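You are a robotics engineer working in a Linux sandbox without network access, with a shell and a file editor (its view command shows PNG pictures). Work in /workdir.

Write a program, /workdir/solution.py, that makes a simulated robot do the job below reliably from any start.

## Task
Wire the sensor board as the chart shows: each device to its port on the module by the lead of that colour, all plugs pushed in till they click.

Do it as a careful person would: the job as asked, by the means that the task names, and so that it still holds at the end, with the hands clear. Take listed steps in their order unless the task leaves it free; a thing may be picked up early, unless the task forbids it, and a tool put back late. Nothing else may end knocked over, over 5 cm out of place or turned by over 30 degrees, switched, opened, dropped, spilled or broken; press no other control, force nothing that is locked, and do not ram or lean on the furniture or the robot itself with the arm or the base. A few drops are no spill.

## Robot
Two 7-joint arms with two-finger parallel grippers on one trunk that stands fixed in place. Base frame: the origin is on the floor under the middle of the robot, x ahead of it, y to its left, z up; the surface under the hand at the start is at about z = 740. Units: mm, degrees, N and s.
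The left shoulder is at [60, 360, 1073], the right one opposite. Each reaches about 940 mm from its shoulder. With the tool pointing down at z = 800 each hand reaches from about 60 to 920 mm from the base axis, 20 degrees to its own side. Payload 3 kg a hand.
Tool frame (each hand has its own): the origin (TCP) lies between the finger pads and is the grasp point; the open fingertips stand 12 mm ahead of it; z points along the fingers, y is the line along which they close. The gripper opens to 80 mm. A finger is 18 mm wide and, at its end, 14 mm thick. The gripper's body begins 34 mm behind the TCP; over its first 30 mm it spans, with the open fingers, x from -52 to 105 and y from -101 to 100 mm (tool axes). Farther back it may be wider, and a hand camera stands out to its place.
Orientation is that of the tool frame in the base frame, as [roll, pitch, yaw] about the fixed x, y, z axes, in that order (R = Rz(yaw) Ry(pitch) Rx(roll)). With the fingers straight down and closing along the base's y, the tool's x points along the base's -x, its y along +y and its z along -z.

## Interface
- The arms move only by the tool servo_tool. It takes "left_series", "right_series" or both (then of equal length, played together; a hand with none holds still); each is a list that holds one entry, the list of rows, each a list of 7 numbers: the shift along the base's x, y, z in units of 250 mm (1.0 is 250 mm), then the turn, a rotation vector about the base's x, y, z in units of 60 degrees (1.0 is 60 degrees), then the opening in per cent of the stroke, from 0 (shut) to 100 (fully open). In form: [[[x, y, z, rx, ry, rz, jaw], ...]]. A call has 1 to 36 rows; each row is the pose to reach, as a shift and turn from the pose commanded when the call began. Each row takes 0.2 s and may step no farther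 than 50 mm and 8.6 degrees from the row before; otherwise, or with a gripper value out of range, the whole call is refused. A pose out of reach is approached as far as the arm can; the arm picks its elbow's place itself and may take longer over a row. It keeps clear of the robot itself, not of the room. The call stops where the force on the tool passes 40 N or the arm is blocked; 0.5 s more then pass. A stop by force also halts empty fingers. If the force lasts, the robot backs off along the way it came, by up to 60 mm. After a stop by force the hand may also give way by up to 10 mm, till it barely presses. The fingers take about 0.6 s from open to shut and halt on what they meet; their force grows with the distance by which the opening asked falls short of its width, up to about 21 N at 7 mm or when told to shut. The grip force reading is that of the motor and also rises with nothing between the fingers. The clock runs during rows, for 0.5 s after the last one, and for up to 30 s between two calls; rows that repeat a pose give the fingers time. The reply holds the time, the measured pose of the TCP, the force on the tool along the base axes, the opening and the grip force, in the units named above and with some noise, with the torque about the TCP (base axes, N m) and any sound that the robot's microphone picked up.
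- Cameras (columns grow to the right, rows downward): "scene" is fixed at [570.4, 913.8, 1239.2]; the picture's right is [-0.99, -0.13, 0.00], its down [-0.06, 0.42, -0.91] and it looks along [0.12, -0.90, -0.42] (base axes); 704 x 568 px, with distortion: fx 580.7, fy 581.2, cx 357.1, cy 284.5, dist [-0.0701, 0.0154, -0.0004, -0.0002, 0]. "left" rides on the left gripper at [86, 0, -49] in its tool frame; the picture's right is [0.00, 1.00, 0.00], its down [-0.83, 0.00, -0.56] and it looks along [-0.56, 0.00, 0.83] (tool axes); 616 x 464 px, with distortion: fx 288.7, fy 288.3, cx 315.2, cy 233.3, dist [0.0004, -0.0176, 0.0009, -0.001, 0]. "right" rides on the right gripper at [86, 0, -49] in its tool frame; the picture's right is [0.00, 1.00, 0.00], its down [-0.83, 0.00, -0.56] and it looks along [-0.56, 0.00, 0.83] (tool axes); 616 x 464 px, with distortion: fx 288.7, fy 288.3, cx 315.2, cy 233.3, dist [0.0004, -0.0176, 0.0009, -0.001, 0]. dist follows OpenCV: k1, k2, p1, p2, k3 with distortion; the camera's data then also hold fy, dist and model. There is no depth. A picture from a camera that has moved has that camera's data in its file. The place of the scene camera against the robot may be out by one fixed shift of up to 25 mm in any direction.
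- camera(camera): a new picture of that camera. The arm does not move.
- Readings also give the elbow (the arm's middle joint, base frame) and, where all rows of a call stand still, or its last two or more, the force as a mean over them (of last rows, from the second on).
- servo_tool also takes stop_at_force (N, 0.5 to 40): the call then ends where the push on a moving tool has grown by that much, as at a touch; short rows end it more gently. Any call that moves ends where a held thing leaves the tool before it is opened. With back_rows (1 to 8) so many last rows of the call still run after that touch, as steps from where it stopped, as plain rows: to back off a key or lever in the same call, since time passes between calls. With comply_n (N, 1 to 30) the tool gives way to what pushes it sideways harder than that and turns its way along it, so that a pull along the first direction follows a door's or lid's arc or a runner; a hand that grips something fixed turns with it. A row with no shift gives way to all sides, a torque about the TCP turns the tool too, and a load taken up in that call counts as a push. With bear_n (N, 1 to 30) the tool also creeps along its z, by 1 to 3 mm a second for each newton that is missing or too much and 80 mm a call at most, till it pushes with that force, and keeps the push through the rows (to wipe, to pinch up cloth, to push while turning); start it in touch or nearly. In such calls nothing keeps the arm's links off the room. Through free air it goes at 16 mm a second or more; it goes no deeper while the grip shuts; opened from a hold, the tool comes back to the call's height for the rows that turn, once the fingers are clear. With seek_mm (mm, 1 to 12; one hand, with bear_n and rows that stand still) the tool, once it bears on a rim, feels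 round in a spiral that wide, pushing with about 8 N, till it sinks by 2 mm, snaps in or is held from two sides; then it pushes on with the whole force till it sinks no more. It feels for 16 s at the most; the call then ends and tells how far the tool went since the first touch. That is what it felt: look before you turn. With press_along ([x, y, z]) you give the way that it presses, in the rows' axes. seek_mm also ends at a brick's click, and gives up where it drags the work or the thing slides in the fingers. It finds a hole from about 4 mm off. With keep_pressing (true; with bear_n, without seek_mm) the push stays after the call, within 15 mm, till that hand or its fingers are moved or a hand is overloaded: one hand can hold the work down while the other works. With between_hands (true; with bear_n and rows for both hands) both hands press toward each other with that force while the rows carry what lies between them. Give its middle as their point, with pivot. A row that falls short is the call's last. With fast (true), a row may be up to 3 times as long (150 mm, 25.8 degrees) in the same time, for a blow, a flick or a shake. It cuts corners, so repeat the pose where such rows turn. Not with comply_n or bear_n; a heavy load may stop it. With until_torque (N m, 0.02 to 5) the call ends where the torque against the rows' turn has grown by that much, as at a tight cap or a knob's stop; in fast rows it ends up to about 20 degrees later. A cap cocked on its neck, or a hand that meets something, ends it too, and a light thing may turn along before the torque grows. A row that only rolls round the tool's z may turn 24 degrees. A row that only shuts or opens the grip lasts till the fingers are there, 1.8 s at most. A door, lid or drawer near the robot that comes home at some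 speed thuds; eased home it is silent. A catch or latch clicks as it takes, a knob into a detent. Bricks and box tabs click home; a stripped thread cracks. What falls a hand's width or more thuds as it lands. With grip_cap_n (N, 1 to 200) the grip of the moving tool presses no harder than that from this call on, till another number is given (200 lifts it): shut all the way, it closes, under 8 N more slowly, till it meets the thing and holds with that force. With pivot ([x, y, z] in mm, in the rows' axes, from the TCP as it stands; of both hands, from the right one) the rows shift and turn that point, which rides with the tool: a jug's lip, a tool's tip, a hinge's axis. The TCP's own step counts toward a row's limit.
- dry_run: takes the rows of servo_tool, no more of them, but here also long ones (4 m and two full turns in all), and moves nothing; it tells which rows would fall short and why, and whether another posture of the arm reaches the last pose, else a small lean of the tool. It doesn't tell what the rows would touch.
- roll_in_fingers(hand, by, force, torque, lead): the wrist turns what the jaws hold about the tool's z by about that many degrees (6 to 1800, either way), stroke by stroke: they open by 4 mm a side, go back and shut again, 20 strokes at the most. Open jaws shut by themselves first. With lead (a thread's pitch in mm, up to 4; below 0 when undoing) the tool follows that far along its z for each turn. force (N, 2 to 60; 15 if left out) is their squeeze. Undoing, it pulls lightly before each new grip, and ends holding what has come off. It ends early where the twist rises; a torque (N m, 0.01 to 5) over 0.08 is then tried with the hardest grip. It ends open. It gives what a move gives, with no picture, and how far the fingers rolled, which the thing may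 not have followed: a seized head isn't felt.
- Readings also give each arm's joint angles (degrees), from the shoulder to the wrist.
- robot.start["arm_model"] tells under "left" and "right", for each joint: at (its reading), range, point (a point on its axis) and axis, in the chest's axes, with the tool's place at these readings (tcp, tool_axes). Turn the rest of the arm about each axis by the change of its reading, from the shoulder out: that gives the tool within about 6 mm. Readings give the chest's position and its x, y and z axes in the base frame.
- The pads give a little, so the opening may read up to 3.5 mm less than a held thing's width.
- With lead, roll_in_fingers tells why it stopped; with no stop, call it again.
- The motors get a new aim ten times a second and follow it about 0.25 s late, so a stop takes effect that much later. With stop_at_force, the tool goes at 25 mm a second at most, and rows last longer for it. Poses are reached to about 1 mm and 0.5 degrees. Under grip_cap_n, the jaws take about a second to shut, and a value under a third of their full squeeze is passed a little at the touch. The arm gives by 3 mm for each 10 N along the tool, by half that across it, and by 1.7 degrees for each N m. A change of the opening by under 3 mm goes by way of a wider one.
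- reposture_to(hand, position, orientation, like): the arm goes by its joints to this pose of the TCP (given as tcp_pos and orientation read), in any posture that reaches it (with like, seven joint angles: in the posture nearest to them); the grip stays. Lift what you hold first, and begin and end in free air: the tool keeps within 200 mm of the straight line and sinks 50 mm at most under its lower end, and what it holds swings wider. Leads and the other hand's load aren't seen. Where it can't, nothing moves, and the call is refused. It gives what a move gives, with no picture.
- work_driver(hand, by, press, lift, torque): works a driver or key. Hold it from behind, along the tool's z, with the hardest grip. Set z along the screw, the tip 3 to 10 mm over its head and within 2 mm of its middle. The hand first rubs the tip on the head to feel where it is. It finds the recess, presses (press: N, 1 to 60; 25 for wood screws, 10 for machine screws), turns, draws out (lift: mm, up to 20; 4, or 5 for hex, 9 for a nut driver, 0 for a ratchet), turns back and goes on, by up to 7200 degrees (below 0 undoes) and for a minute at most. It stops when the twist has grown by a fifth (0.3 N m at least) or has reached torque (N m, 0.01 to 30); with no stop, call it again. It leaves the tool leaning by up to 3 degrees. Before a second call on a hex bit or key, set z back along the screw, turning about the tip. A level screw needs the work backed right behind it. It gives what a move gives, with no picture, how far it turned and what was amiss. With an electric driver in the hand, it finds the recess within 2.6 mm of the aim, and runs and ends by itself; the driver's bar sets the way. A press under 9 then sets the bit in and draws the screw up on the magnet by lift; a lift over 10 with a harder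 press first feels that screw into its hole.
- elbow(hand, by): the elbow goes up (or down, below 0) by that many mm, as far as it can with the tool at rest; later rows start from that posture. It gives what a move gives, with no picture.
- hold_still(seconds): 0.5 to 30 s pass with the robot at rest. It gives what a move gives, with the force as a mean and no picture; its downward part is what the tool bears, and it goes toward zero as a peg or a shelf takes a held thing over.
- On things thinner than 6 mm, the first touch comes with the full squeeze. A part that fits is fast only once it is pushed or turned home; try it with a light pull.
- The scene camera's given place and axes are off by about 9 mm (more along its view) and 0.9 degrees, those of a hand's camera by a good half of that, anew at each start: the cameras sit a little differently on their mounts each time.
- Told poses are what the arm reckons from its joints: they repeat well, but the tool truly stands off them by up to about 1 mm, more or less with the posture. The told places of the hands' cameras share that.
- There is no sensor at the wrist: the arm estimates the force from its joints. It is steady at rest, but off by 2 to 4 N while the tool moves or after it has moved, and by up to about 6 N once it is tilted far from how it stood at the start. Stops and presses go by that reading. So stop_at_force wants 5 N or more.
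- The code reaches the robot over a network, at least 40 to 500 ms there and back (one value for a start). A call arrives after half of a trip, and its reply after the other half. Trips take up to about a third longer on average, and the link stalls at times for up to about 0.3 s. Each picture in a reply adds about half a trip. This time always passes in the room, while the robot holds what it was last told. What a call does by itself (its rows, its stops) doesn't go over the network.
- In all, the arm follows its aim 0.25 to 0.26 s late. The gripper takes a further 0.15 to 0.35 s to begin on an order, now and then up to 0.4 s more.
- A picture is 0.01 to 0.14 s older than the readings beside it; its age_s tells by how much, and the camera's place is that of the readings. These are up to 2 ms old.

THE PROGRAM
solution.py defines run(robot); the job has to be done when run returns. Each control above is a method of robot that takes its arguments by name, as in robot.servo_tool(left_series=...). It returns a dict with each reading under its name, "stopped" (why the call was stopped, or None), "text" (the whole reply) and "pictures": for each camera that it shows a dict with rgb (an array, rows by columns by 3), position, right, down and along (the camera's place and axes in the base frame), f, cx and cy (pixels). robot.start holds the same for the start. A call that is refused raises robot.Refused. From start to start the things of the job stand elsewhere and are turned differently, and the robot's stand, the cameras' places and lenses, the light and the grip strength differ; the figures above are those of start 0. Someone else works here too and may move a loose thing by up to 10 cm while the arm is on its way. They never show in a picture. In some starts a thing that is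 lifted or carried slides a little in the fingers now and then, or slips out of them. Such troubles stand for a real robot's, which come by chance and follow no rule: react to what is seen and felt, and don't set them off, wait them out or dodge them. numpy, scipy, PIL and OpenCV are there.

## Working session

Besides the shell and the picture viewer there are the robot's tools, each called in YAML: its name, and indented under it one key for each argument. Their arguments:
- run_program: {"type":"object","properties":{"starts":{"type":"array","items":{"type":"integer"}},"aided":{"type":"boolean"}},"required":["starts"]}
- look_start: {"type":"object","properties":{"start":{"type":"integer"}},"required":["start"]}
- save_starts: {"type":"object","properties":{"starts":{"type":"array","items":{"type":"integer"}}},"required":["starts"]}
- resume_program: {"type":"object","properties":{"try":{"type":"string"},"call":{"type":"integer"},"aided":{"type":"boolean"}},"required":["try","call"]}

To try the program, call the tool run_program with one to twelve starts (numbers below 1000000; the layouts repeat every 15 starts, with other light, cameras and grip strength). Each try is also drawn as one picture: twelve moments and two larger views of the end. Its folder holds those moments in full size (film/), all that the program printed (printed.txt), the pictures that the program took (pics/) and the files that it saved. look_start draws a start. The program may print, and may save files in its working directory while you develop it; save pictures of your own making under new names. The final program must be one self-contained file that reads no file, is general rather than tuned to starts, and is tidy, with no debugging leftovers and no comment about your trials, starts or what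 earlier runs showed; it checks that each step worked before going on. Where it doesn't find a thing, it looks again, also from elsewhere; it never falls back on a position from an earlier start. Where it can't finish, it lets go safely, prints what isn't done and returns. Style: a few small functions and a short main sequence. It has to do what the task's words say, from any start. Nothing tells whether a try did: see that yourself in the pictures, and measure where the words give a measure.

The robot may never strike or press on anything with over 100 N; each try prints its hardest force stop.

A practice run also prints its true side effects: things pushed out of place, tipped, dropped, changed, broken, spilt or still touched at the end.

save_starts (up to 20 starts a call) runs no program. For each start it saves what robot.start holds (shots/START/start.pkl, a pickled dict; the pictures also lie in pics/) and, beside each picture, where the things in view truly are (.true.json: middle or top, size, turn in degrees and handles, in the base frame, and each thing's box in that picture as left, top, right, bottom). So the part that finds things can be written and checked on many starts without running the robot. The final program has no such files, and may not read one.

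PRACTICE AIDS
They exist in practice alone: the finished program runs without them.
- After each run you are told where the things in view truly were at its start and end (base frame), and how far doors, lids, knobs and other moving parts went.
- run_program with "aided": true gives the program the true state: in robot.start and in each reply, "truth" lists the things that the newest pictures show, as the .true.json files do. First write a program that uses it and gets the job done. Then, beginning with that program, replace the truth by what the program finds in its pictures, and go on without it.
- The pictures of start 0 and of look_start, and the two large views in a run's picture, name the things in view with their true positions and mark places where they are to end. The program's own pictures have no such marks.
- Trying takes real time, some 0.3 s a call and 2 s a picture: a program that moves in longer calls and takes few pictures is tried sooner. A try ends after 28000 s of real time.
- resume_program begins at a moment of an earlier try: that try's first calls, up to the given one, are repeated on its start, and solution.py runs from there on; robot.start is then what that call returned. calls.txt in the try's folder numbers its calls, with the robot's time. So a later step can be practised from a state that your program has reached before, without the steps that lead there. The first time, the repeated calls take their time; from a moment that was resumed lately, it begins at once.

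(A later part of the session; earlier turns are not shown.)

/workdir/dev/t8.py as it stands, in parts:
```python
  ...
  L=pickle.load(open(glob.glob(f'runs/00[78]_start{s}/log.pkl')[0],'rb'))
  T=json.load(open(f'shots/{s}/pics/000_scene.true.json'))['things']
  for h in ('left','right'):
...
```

View /workdir/v/a.png

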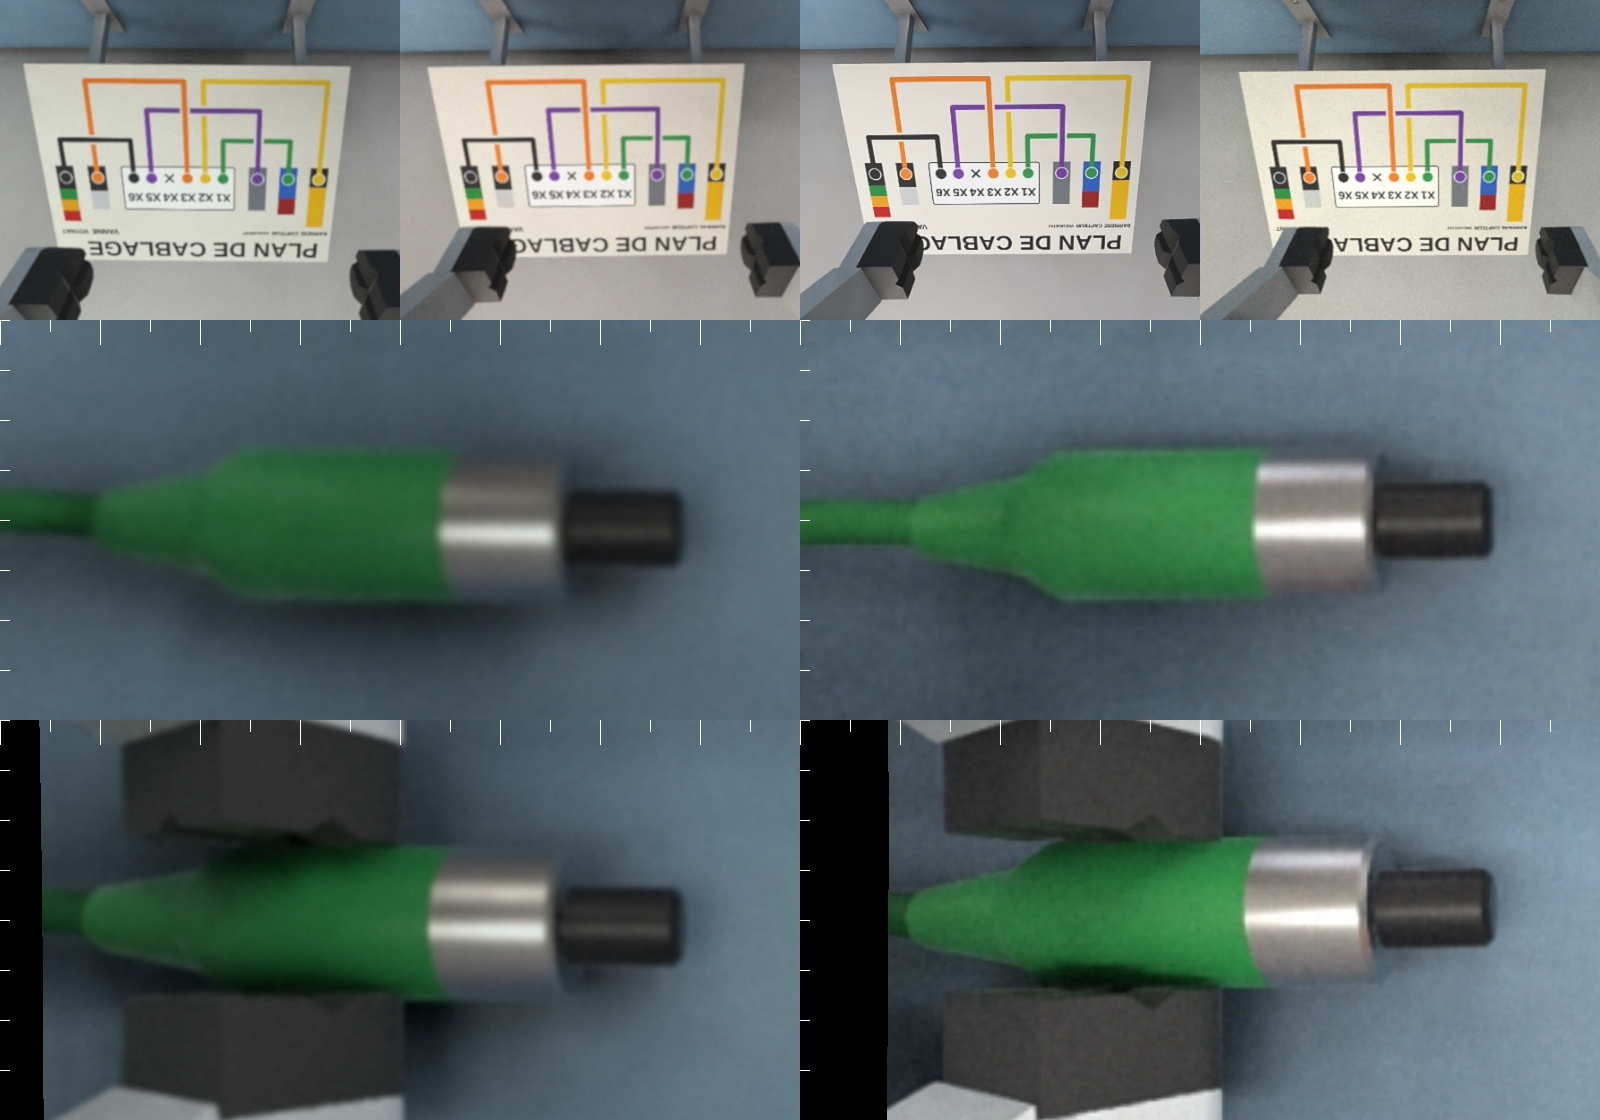

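```bash
cd /workdir && cat > dev/p1_see.py <<'E'
"""Wire the sensor board as its chart shows.

Lengths are in mm and angles in degrees.  Once the board is found, all places are in its
frame: x = 0 on the socket faces (the robot stands at -x), y along the row, z = 0 on the bench.
"""
from collections import Counter, namedtuple

import cv2
import numpy as np
from scipy import ndimage, sparse
from scipy.optimize import least_squares
from scipy.sparse.csgraph import dijkstra
from scipy.spatial.transform import Rotation

COLOURS = ("yellow", "orange", "green", "purple", "black")
BENCH_TINT = np.array([0.87, 1.03, 1.15])   # the blue of the bench, as a ratio to white
SOCKET_HEIGHT = 49.5
PLUG_RADIUS = 7.5
UP = np.array([0.0, 0.0, 1.0])

Plug = namedtuple("Plug", "middle heading")


class Stuck(Exception):
    """The job cannot go on."""


def toward(heading):
    return np.array([np.cos(np.radians(heading)), np.sin(np.radians(heading)), 0.0])


def grid(xs, ys, zs):
    return np.stack(np.meshgrid(xs, ys, zs, indexing="ij"), -1).squeeze().astype(float)


# ---------------------------------------------------------------- cameras, sockets and chart

class View:
    """A picture and the camera that took it."""

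    def __init__(self, picture, origin, frame, mount):
        u, _, vt = np.linalg.svd(np.array([picture[k] for k in ("right", "down", "along")], float).T)
        self.told = (np.array(picture["position"]) - origin) @ frame, frame.T @ u @ vt
        self.focal = np.array([picture["f"], picture["fy"]])
        self.centre = np.array([picture["cx"], picture["cy"]])
        self.distortion = picture["dist"]
        self.rgb = np.asarray(picture["rgb"], np.float32)
        self.remount(mount)

    def remount(self, mount):
        """Correct the told camera pose by a shift and a turn in the camera's own axes."""
        position, axes = self.told
        self.position = position + axes @ mount[:3]
        self.axes = axes @ Rotation.from_rotvec(mount[3:], degrees=True).as_matrix()
        return self

    def project(self, points):
        local = (points - self.position) @ self.axes
        x, y = np.moveaxis(np.clip(local[..., :2] / np.maximum(local[..., 2:], 1.0), -1.5, 1.5), -1, 0)
        k1, k2, p1, p2, k3 = self.distortion
        rr = x * x + y * y
        radial = 1 + rr * (k1 + rr * (k2 + rr * k3))
        return np.stack([x * radial + 2 * p1 * x * y + p2 * (rr + 2 * x * x),
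                         y * radial + 2 * p2 * x * y + p1 * (rr + 2 * y * y)], -1) * self.focal + self.centre

    def sample(self, points):
        """The colours seen at a 2-D array of points; NaN outside the picture."""
        pixels = self.project(points).astype(np.float32)
        return cv2.remap(self.rgb, pixels, None, cv2.INTER_LINEAR, borderValue=(np.nan,) * 3)

    def carry_to(self, points, axis, value):
        """Move points along their lines of sight until one coordinate has the given value."""
        rays = points - self.position
        return self.position + rays * (value - self.position[axis]) / rays[..., axis, None]


def ring_centre(view, guess):
    """The point where the brightness gradients around a socket meet."""
    steps = np.arange(-13, 13.1, 0.25)
    offsets = grid([0], steps, steps)
    weight = np.clip(12 - np.linalg.norm(offsets, axis=-1), 0, 1)
    centre = guess.copy()
    for _ in range(5):
        grey = cv2.GaussianBlur(view.sample(centre + offsets).mean(-1), (0, 0), 2.5)
        if np.isnan(grey).any():
            return None
        along_y, along_z = np.gradient(grey)
        across = np.stack([along_z * weight, -along_y * weight], -1).reshape(-1, 2)
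        centre[1:] += np.linalg.lstsq(across, (across * offsets[..., 1:].reshape(-1, 2)).sum(1), rcond=None)[0]
    return centre


def find_rings(view, face, height):
    """Points on the upright plane x = face where the view shows a dark hole in an even ring."""
    points = grid([face], np.arange(-500, 600), height + np.arange(-50, 50))
    grey = cv2.GaussianBlur(view.sample(points).mean(-1), (0, 0), 1.2)
    ring = np.array([np.roll(grey, np.round(7 * toward(a)[:2]).astype(int), (0, 1)) for a in np.arange(0, 360, 22.5)])
    score = np.nan_to_num((ring.mean(0) - grey) / (ring.std(0) + 0.05 * ring.mean(0) + 1))
    peaks = points[(score > 5) & (score == ndimage.maximum_filter(score, 15))]
    return [centre for centre in (ring_centre(view, peak) for peak in peaks) if centre is not None]


def fit_row(shots, hands):
    """Fit the hands' camera mounts and a level row of sockets to the (hand, view) shots.

    Updates the mounts and returns the sockets that were seen more than once, left to right.
    """
    split = 6 * len(hands)
    fit = np.r_[np.concatenate([hand.mount for hand in hands]), 0, 0, SOCKET_HEIGHT]
    sightings = []

    def mount(fit, hand):
        return fit[:split].reshape(-1, 6)[hands.index(hand)]

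    def row(fit):
        (face, skew, height), ys = fit[split:split + 3], fit[split + 3:]
        return np.c_[face + skew * ys / 100, ys, np.full(len(ys), height)]

    def misfit(fit):
        prior = fit[:split + 3] / np.r_[np.tile([40, 40, 80, 4, 4, 4], len(hands)), 200, 200, 400]
        return np.concatenate([prior] + [(view.remount(mount(fit, hand)).project(row(fit)[which]) - pixels).ravel()
                                         for hand, view, which, pixels in sightings])

    for hand, view in shots:
        face, _, height = fit[split:split + 3]
        rings = find_rings(view.remount(mount(fit, hand)), face, height)
        which, pixels = [], []
        for ring in rings:
            x, y, _ = view.carry_to(ring, 2, height)
            if abs(x - face) < 40:
                if not (abs(fit[split + 3:] - y) < 19).any():
                    fit = np.r_[fit, y]
                which.append(abs(fit[split + 3:] - y).argmin())
                pixels.append(view.project(ring))
        if which:
            sightings.append((hand, view, which, np.array(pixels)))
            fit = least_squares(misfit, fit, loss="soft_l1", f_scale=0.5).x
    for hand in hands:
        hand.mount = mount(fit, hand)
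    seen = Counter(k for _, _, which, _ in sightings for k in which)
    sockets = row(fit)[[k for k in seen if seen[k] > 1]]
    return sockets[np.argsort(-sockets[:, 1])]


def tints(ratio):
    """Warmth (red over blue), greenness and brightness of colours given as a ratio to a backdrop."""
    red, green, blue = np.moveaxis(np.log(ratio + 0.02), -1, 0)
    return red - blue, green - (red + blue) / 2, ratio.mean(-1)


def colour_masks(ratio):
    """Where each lead colour, and bare metal, shows in colours given as a ratio to the bench."""
    warm, green, bright = tints(ratio)
    neutral = (warm > 0.14) & (warm < 0.55) & (abs(green + 0.03) < 0.14)
    return {"yellow": (warm > 0.7) & (green > 0.16 * warm), "orange": (warm > 0.7) & (green <= 0.16 * warm),
            "green": (green > 0.25) & (green > 0.8 * warm), "purple": (green < -0.25) & (warm < 0.5),
            "black": neutral & (bright < 0.75), "metal": neutral & (bright >= 0.75)}


def read_chart(view, sockets):
    """The lead colour for each socket, from picture rows that cross one line below every socket."""
    rgb = cv2.GaussianBlur(view.rgb, (1, 3), 0)
    ratio = rgb / np.maximum(cv2.morphologyEx(rgb, cv2.MORPH_CLOSE, np.ones((1, 15))), 1)
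    masks = colour_masks(ratio / BENCH_TINT)
    order = slice(None, None, -1 if view.axes[1, 0] > 0 else 1)
    votes = Counter()
    for row, shade in enumerate(ratio.min(-1)):
        runs, count = ndimage.label(shade < 0.6)
        if count != len(sockets):
            continue
        columns = np.ravel(ndimage.minimum_position(shade, runs, range(1, count + 1)))[order]
        colours = tuple(next((c for c in COLOURS if masks[c][row, column]), None) for column in columns)
        paired = None not in colours and set(Counter(colours).values()) == {2}
        if paired and abs(np.corrcoef(columns, sockets[:, 1])[0, 1]) > 0.997:
            votes[colours] += 1
    return next((colours for colours, count in votes.most_common(1) if count >= 3), None)
E
cat > dev/off.py <<'E'
import pickle,glob,json,time,types
np.set_printoptions(precision=1,suppress=True,linewidth=220)
O0=np.array([760.,0,740])
def survey_log(s):
    return pickle.load(open(glob.glob(f'/workdir/runs/00[78]_start{s}/log.pkl')[0],'rb'))
class H:
    def __init__(s,n):s.name=n;s.mount=np.zeros(6)
E
cat > dev/t11.py <<'E'
exec(open('dev/p1_see.py').read());exec(open('dev/off.py').read())
M={}
for s in range(15):
    L=survey_log(s);hs=[H('left'),H('right')];t0=time.time()
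    sh={(t,c):View(r['pictures'][c],O0,np.eye(3),np.zeros(6)) for t,c,r in L}
    shots=[(h,sh[k,h.name]) for k in('cal0','cal4','cal1','cal5','cal2','cal3') for h in hs]
    for h in hs:fit_row([q for q in shots if q[0] is h],[h])
    S=fit_row(shots,hs)
    ch=read_chart(sh['chart','left'],S)
    print(s,S[0]+O0,S[-1]+O0,len(S),''.join(c[0] for c in ch or ''),hs[0].mount,hs[1].mount,'%.1fs'%(time.time()-t0))
    M[s]=(S+O0,hs[0].mount,hs[1].mount)
pickle.dump(M,open('dev/cal.pkl','wb'))
E
python3 dev/t11.py
```

```text
0 [765.7 356.  789.6] [ 765.1 -203.2  789.6] 11  [-16.6  -4.9  10.8  -1.2   0.1  -0.4] [18.  -0.4 15.7 -0.8 -0.6  0.1] 2.8s
1 [763.7 375.5 789.1] [ 764.8 -219.8  789.1] 12  [ 0.   3.2 17.4  0.4  0.3 -0.3] [ 3.7  0.5  0.5 -0.2 -0.4  0.3] 2.5s
2 [765.7 375.1 789.2] [ 765.4 -221.4  789.2] 20  [ 8.2  0.2 -6.1  0.3 -0.   0.1] [ 6.1  2.8 10.1 -0.5 -0.2  0.2] 2.4s
3 [764.6 375.8 789.3] [ 764.  -219.6  789.3] 10 ygpgyopbob [ 2.3  1.7 -1.6 -0.2  0.5  0.7] [-2.5 -1.6  4.1 -0.3 -0.2 -0.4] 2.4s
4 [765.3 374.4 789.2] [ 764.9 -220.8  789.2] 10 ygpgyopbob [ 2.8 -5.3  2.1  0.3 -0.   0.1] [ 0.7 -0.3  4.6 -0.4  0.   0. ] 2.2s
5 [764.6 373.4 787.7] [ 763.5 -219.1  787.7] 11  [3.7 0.8 6.5 0.2 0.1 0.4] [  4.7   6.6 -11.1   0.2   0.3   0.5] 2.6s
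6 [764.4 374.9 789.8] [ 764.7 -220.   789.8] 10 ygpgyopbob [-3.9  2.7 -1.9 -0.1 -0.4 -0.5] [ 3.   1.   4.3 -0.2  0.1 -0.2] 2.3s
7 [763.7 374.6 788.3] [ 764.3 -220.5  788.3] 10 ygpgyopbob [-0.7  2.7  2.4 -0.4 -0.   0.4] [  0.4   5.5 -14.5  -0.5  -0.3  -0.4] 2.4s
8 [764.8 374.2 789.2] [ 763.2 -220.7  789.2] 10 ygpgyopbob [-3.4 -0.8 -4.9  0.3 -0.2  0.5] [  3.6  -2.6 -10.6  -0.5  -0.7   0.5] 2.4s
9 [764.6 375.1 788. ] [ 765.7 -219.3  788. ] 10 ygpgyopbob [ 0.5 -0.6 -3.6 -0.5 -0.3 -0.5] [ 5.3 -5.4 -0.9  0.  -0.1 -0.2] 2.4s
10 [764.8 375.3 789.9] [ 764.1 -220.6  789.9] 10 ygpgyopbob [ 0.2 -4.6 -5.5 -0.2  0.3 -0. ] [-1.5  0.7  3.2 -0.2  0.4 -0.3] 2.4s
11 [762.4 375.1 788.5] [ 765.3 -219.6  788.5] 10 ygpgyopbob [-6.7  1.3  7.3  0.3  0.  -0.4] [-3.8 -1.6  3.3  0.  -0.1  0.1] 2.1s
12 [763.9 375.3 789. ] [ 765.  -220.3  789. ] 10 ygpgyopbob [  2.   -3.3 -16.6  -0.1  -0.5   0.1] [ 1.7  1.8 -0.3  0.   0.4  0. ] 2.4s
13 [765.7 374.1 789. ] [ 764.3 -221.   789. ] 10 ygpgyopbob [-0.3  2.7  7.5  0.2 -0.1  0.5] [ 1.6  1.3 -8.2 -0.5 -0.4  0. ] 2.1s
14 [764.4 374.6 789.6] [ 764.6 -220.   789.6] 10 ygpgyopbob [ 2.6 -1.9  1.3 -0.4 -0.   0.4] [-1.9  0.5  6.5  0.1 -0.   0.4] 2.3s
```

```bash
cd /workdir && python3 - <<'E'
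s=open('dev/p1_see.py').read()
s=s.replace("""    fit = np.r_[np.concatenate([hand.mount for hand in hands]), 0, 0, SOCKET_HEIGHT]
""","""    fit = start = np.r_[np.concatenate([hand.mount for hand in hands]), 0, 0, SOCKET_HEIGHT]
    leeway = np.r_[np.tile([20, 20, 40, 2, 2, 2], len(hands)), 200, 200, 200]
""")
s=s.replace("""        prior = fit[:split + 3] / np.r_[np.tile([40, 40, 80, 4, 4, 4], len(hands)), 200, 200, 400]
""","""        prior = (fit[:split + 3] - start) / leeway
""")
open('dev/p1_see.py','w').write(s)
E
python3 dev/t11.py
```

```text
0 [765.4 373.9 789.2] [ 764.4 -220.4  789.2] 10 ygpgyopbob [ 4.1 -2.  12.6 -0.4 -0.  -0.4] [-1.3  0.6 17.5 -0.4 -0.6  0.1] 2.2s
1 [763.7 375.5 789.1] [ 764.8 -219.8  789.1] 10 ygpgyopbob [ 0.   3.2 17.4  0.4  0.3 -0.3] [ 3.7  0.5  0.5 -0.2 -0.4  0.3] 2.2s
2 [765.4 374.6 789.3] [ 765.6 -221.4  789.3] 10 ygpgyopbob [ 7.9  0.  -5.9  0.2 -0.   0. ] [ 6.2  3.  10.  -0.4 -0.2  0.2] 2.2s
3 [764.6 375.8 789.3] [ 764.  -219.6  789.3] 10 ygpgyopbob [ 2.3  1.7 -1.6 -0.2  0.5  0.7] [-2.5 -1.6  4.1 -0.3 -0.2 -0.4] 2.2s
4 [765.3 374.4 789.2] [ 764.9 -220.8  789.2] 10 ygpgyopbob [ 2.8 -5.3  2.1  0.3 -0.   0.1] [ 0.7 -0.3  4.6 -0.4  0.   0. ] 2.1s
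5 [764.6 373.4 787.7] [ 763.4 -219.1  787.7] 10 ygpgyopbob [3.7 0.8 6.5 0.2 0.1 0.4] [  4.7   6.6 -11.1   0.2   0.3   0.5] 2.3s
6 [764.4 374.9 789.8] [ 764.7 -220.   789.8] 10 ygpgyopbob [-3.9  2.7 -1.9 -0.1 -0.4 -0.5] [ 3.   1.   4.3 -0.2  0.1 -0.2] 2.1s
7 [763.7 374.6 788.3] [ 764.3 -220.5  788.3] 10 ygpgyopbob [-0.7  2.7  2.4 -0.4 -0.   0.4] [  0.4   5.5 -14.5  -0.5  -0.3  -0.4] 2.2s
8 [764.8 374.2 789.2] [ 763.2 -220.7  789.2] 10 ygpgyopbob [-3.4 -0.8 -4.9  0.3 -0.2  0.5] [  3.6  -2.6 -10.6  -0.5  -0.7   0.5] 2.2s
9 [764.6 375.1 788. ] [ 765.7 -219.3  788. ] 10 ygpgyopbob [ 0.5 -0.7 -3.6 -0.5 -0.3 -0.5] [ 5.3 -5.4 -0.9  0.  -0.1 -0.2] 2.2s
10 [764.8 375.3 789.9] [ 764.1 -220.5  789.9] 10 ygpgyopbob [ 0.3 -4.7 -5.5 -0.2  0.3 -0. ] [-1.5  0.7  3.2 -0.2  0.4 -0.3] 2.2s
11 [762.4 375.1 788.4] [ 765.3 -219.5  788.4] 10 ygpgyopbob [-6.7  1.2  7.4  0.3  0.  -0.4] [-3.8 -1.6  3.4  0.  -0.2  0.1] 1.9s
12 [763.9 375.3 789. ] [ 764.9 -220.3  789. ] 10 ygpgyopbob [  2.   -3.3 -16.6  -0.1  -0.5   0.1] [ 1.7  1.8 -0.3  0.   0.4  0. ] 2.2s
13 [765.7 374.1 789. ] [ 764.3 -221.   789. ] 10 ygpgyopbob [-0.3  2.7  7.5  0.2 -0.1  0.5] [ 1.6  1.3 -8.2 -0.5 -0.4  0. ] 2.0s
14 [764.4 374.7 789.6] [ 764.6 -219.9  789.6] 10 ygpgyopbob [ 2.5 -1.9  1.3 -0.4 -0.   0.4] [-1.9  0.5  6.5  0.1 -0.   0.4] 2.2s
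```

```bash
cd /workdir && sed -i 's/^SOCKET_HEIGHT = 49.5/SOCKET_HEIGHT = 49.2/' dev/p1_see.py && cat > dev/p2_map.py <<'E'


# ---------------------------------------------------------------- the board and the leads on the bench

class Board:
    """The sockets, what is plugged into them, and the room that the board takes up."""

    def __init__(self, sockets, colours):
        self.sockets, self.colours, self.filled = sockets, colours, set()
        ys = sockets[:, 1]
        self.ports = [k for k, y in enumerate(ys) if np.sort(abs(ys - y))[1] < 50]
        ports = ys[self.ports]
        self.solids = [((43, ys[-1] - 65, 0), (100, ys[0] + 35, 173)),              # plate
                       ((0, ports[-1] - 31, 21), (45, ports[0] + 30, 96))]          # module
        self.solids += [((-1, y - 23, 32), (45, y + 23, 141)) for y in ys if y not in ports]
        self.solids += [((-16, (a + b) / 2 - 9, 41), (0, (a + b) / 2 + 9, 59))      # capped ports
                        for a, b in zip(ports, ports[1:]) if a - b > 63]

    def boxes(self):
        plugs = [((-48, y - 8, 41), (0, y + 8, 58)) for y in self.sockets[sorted(self.filled), 1]]
        return np.array(self.solids + plugs, float)

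    def clearance(self, points):
        """Distance of each point from the board and the plugs in it."""
        low, high = self.boxes().transpose(1, 0, 2)
        outside = np.maximum(np.maximum(low - points[..., None, :], points[..., None, :] - high), 0)
        return np.sqrt((outside ** 2).sum(-1).min(-1))

    def hides(self, eye, points):
        """Which points the board screens from the eye."""
        rays = points - eye + 1e-9
        hidden = np.zeros(points.shape[:-1], bool)
        for low, high in self.boxes():
            a, b = (low - eye) / rays, (high - eye) / rays
            hidden |= np.maximum(np.minimum(a, b).max(-1), 0) < np.minimum(np.maximum(a, b).min(-1), 1)
        return hidden


def bench_ratio(view, points):
    """Colours at the points as a ratio to the bench's; NaN where the fingers may be in the way."""
    pixels = view.rgb[::4, ::4].reshape(-1, 3)
    warm, green, _ = tints(pixels / 255)
    bluish = pixels[(warm > -0.5) & (warm < -0.08) & (abs(green) < 0.15)]
    return view.sample(points) / (np.median(bluish, 0) if len(bluish) > 500 else 130 * BENCH_TINT)


class Plan:
    """A top view of part of the bench, one cell to the mm, sorted into colours."""

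    def __init__(self, views, board, low, high, height=5.0):
        self.points = grid(np.arange(low[0], high[0]), np.arange(low[1], high[1]), [height])
        ratio = np.full(self.points.shape, np.nan)
        nearest = np.full(self.points.shape[:2], np.inf)
        for view in views:
            colours = bench_ratio(view, self.points)
            column, row = np.moveaxis(view.project(self.points) - view.centre, -1, 0)
            fingers = (row > 90) & (abs(column) > 85)
            distance = np.linalg.norm(self.points - view.position, axis=-1)
            better = (distance < nearest) & ~(np.isnan(colours[..., 0]) | fingers | board.hides(view.position, self.points))
            ratio[better], nearest[better] = colours[better], distance[better]
        self.seen = np.isfinite(nearest)
        self.ratio = ratio
        warm, green, _ = tints(ratio)
        self.bare = (abs(warm) < 0.14) & (abs(green) < 0.14)
        self.masks = {name: ndimage.binary_opening(mask, np.ones((2, 2))) for name, mask in colour_masks(ratio).items()}

    def at(self, layer, points):
        cells = np.round(points[..., :2] - self.points[0, 0, :2]).astype(int)
        return layer[tuple(np.clip(cells[..., k], 0, layer.shape[k] - 1) for k in (0, 1))]

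    def plug_score(self, colour, middles, headings):
        """How well a plug (coloured body, metal collar, black nose) fits at each middle and heading."""
        own, metal, black = (self.masks[name] for name in (colour, "metal", "black"))
        parts = ((own, 1.0, np.arange(-15, 5, 2), (-5.5, -2, 2, 5.5)), (own, 0.3, (-26, -23, -20), (-2, 2)),
                 (own, -0.5, np.arange(-25, 5, 4), (-10, 10)), (metal, 0.6, (7.5, 10, 12.5, 15), (-3, -1, 1, 3)),
                 (self.bare, -0.4, (8, 11, 14), (-4, 0, 4)), (black, 0.5, (18.5, 21, 24, 27), (-2, 0, 2)),
                 (black, -0.3, (21, 24, 27), (-7, 7)), (black, -0.2, (31, 33), (-2, 0, 2)))
        along, across = toward_each(headings), toward_each(headings + 90)
        score = 0
        for layer, weight, us, vs in parts:
            u, v = (a.reshape(-1, 1, 1, 1) for a in np.meshgrid(us, vs))
            score = score + weight * self.at(layer, middles[:, None] + u * along + v * across).mean(0)
        return score

    def plugs(self, colour, within=None):
        """The plugs of one colour that lie in view, best fit first."""
        thick = ndimage.distance_transform_edt(self.masks[colour]) * (1 if within is None else within)
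        found = []
        for _ in range(8):
            if thick.max() < 4:
                break
            middle, heading = self.points.reshape(-1, 3)[thick.argmax()], 0
            thick[np.linalg.norm(self.points - middle, axis=-1) < 16] = 0
            for reach, step, turns in ((14, 2, np.arange(0, 360, 10)), (3, 0.5, np.arange(-8, 8.1, 1))):
                steps = np.arange(-reach, reach + 0.1, step)
                middles, headings = middle + grid(steps, steps, [0]).reshape(-1, 3), heading + turns
                score = self.plug_score(colour, middles, headings)
                best = np.argwhere(score > score.max() - (0.03 if step < 1 else 1e-6))[:None if step < 1 else 1]
                middle, heading = middles[best[:, 0]].mean(0), headings[best[:, 1]].mean()
            found.append((score.max(), Plug(middle, (heading + 180) % 360 - 180)))
        plugs = []
        for score, plug in sorted(found, key=lambda pair: -pair[0]):
            if score > 1.45 and all(np.linalg.norm(plug.middle - other.middle) > 14 for other in plugs):
                plugs.append(plug)
        self.scores = sorted(round(s, 2) for s, _ in found)[::-1]
        return plugs[:2]
E
python3 - <<'E'
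s=open('/workdir/dev/p1_see.py').read()
s=s.replace("""    return np.array([np.cos(np.radians(heading)), np.sin(np.radians(heading)), 0.0])
""","""    angle = np.radians(heading)
    return np.stack([np.cos(angle), np.sin(angle), 0 * angle], -1)
""")
open('/workdir/dev/p1_see.py','w').write(s)
s=open('/workdir/dev/p2_map.py').read().replace('toward_each','toward')
open('/workdir/dev/p2_map.py','w').write(s)
E
cat >> dev/off.py <<'E'
PAL={'yellow':(255,230,0),'orange':(255,120,0),'green':(0,190,0),'purple':(170,0,220),'black':(0,0,0),'metal':(255,255,255)}
def draw(plan,plugs=(),pts=()):
    im=np.full(plan.points.shape,(120,90,90),np.uint8);im[plan.bare]=(120,150,180);im[~plan.seen]=(60,60,60)
    for k,m in plan.masks.items():im[m]=PAL[k]
    px=lambda p:(int(round(p[1]-plan.points[0,0,1])),int(round(p[0]-plan.points[0,0,0])))
    for p in plugs:cv2.arrowedLine(im,px(p.middle-28*toward(p.heading)),px(p.middle+28*toward(p.heading)),(255,0,0),1,tipLength=.15)
    for p in pts:cv2.circle(im,px(p),1,(0,255,255),-1)
    return im[::-1,::-1]
def load_layout(s):
    S,ml,mr=pickle.load(open('/workdir/dev/cal.pkl','rb'))[s];O=np.array([S[:,0].mean(),0,S[0,2]-SOCKET_HEIGHT])
    board=Board(S-O,'yellow green purple green yellow orange purple black orange black'.split())
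    views=[View(r['pictures'][c],O,np.eye(3),ml if c=='left' else mr) for t,c,r in survey_log(s) if t=='home']
    return O,board,views
E
cat > dev/t12.py <<'E'
for f in('p1_see','p2_map','off'):exec(open(f'dev/{f}.py').read())
from PIL import Image
ims=[]
for s in range(15):
    O,board,views=load_layout(s);t0=time.time()
    plan=Plan(views,board,(-244,-400),(45,550));t1=time.time()
    T=json.load(open(f'shots/{s}/pics/000_scene.true.json'))['things'];al=[];o=[]
    for c in COLOURS:
        ps=plan.plugs(c);al+=ps
        tr=[np.array(t['centre'])-O for t in T if t['name']==c+' plug']
        e=[min(np.linalg.norm((p.middle-t)[:2]) for t in tr) for p in ps]
        o.append(c[0]+str([float(x) for x in plan.scores[:4]]).replace(' ','')+'e%.1f'%max(e+[0]))
    print(s,len(al),*o,'%.1f %.1f'%(t1-t0,time.time()-t1));ims.append(draw(plan,al))
ims=[ims[i] for i in (0,2,5,6,7,11,13,14)]
Image.fromarray(np.vstack([np.hstack(ims[i:i+2]) for i in range(0,8,2)])).save('v/a.png')
E
python3 dev/t12.py
```

```text
0 10 y[2.4,2.29,1.97]e7.6 o[2.28,2.23,2.2]e4.8 g[2.4,2.25,2.23,2.23]e3.8 p[2.36,2.28,2.12,1.46]e2.5 b[2.21,2.16,2.06,0.85]e2.8 0.5 0.8
1 10 y[2.32,2.28,2.12,1.27]e3.5 o[2.32,2.23,2.2,1.32]e3.7 g[2.4,2.2,2.2,1.7]e7.4 p[2.4,2.28,2.28,1.37]e5.1 b[2.22,2.21,2.21,1.49]e4.3 0.5 0.8
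2 10 y[2.4,2.24,2.19,2.19]e5.7 o[2.4,2.2,2.2,2.12]e6.6 g[2.32,2.28,2.28,2.2]e2.6 p[2.36,2.28,1.85,1.09]e2.6 b[2.36,2.11,2.11,1.26]e4.1 0.5 0.9
3 10 y[2.28,2.23,2.12,1.49]e4.3 o[2.28,2.23,2.12,1.29]e3.8 g[2.32,2.28,2.2]e2.6 p[2.4,2.29,2.23,2.23]e4.1 b[2.38,2.23,0.82]e4.5 0.5 0.7
4 10 y[2.32,2.32,2.32,1.42]e2.5 o[2.4,2.15,2.08,1.26]e8.7 g[2.32,2.28,2.28,2.12]e2.5 p[2.36,2.36,2.28,1.19]e3.7 b[2.28,2.24,2.07,2.04]e4.0 0.5 0.9
5 10 y[2.36,2.23,2.2,1.35]e3.8 o[2.32,2.24,2.24,1.13]e2.0 g[2.4,2.28,2.28,2.28]e3.2 p[2.36,2.28,2.28,2.12]e1.6 b[2.36,2.23,1.62,1.62]e2.7 0.5 1.0
6 10 y[2.32,2.28,1.82,1.29]e2.7 o[2.4,2.23,1.29]e3.9 g[2.28,2.28,2.07,1.27]e4.3 p[2.31,2.28,1.96,1.92]e3.9 b[2.4,2.21,2.02,1.81]e4.6 0.5 0.8
7 10 y[2.36,2.24,2.09,1.25]e5.1 o[2.4,2.19,2.15]e6.6 g[2.32,2.23,2.23,2.2]e4.0 p[2.32,2.28,2.28,1.79]e3.7 b[2.32,1.98,1.65,1.65]e6.2 0.5 0.9
8 10 y[2.36,2.24,2.24,2.12]e4.3 o[2.29,2.28,2.12,1.4]e2.1 g[2.32,2.23,2.2,1.2]e2.6 p[2.36,2.28,2.28,2.1]e3.6 b[2.21,1.98,1.86]e5.7 0.5 0.8
9 10 y[2.4,2.28,2.01,1.5]e4.1 o[2.4,2.2,2.15,1.29]e6.2 g[2.36,2.28,1.44,1.21]e4.8 p[2.36,2.28,2.28,1.43]e3.9 b[2.19,2.19,2.08,0.82]e4.3 0.5 0.8
10 10 y[2.36,2.28,2.23,1.5]e4.6 o[2.32,2.23,2.23]e4.8 g[2.4,2.28,2.28,2.25]e4.6 p[2.36,2.24,2.23,2.23]e3.9 b[2.38,2.23,2.12]e8.7 0.5 0.7
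11 10 y[2.4,2.28,2.01,1.25]e4.8 o[2.4,2.28,2.2]e5.8 g[2.4,2.36,2.25]e3.6 p[2.4,2.24,1.6,1.21]e7.0 b[2.4,2.28,2.12,2.05]e6.0 0.5 0.8
12 10 y[2.36,2.28,1.31,1.27]e5.5 o[2.32,2.28,1.38,1.36]e3.7 g[2.36,2.28,2.24,1.13]e3.6 p[2.4,2.28,1.42]e3.8 b[2.4,2.18,2.18,1.85]e4.9 0.5 0.8
13 10 y[2.36,2.33,2.28,2.28]e5.5 o[2.4,2.21,2.2,1.28]e6.5 g[2.4,2.28,2.12,1.26]e5.4 p[2.36,2.32,1.5,1.45]e2.4 b[2.4,2.23,2.23,1.25]e7.0 0.5 0.9
14 10 y[2.4,2.36,2.23,2.23]e6.0 o[2.4,2.28,2.28]e4.3 g[2.36,2.28,1.16,1.13]e4.0 p[2.4,2.4,2.28,2.28]e2.6 b[2.28,2.28,1.72]e3.2 0.5 0.8
```

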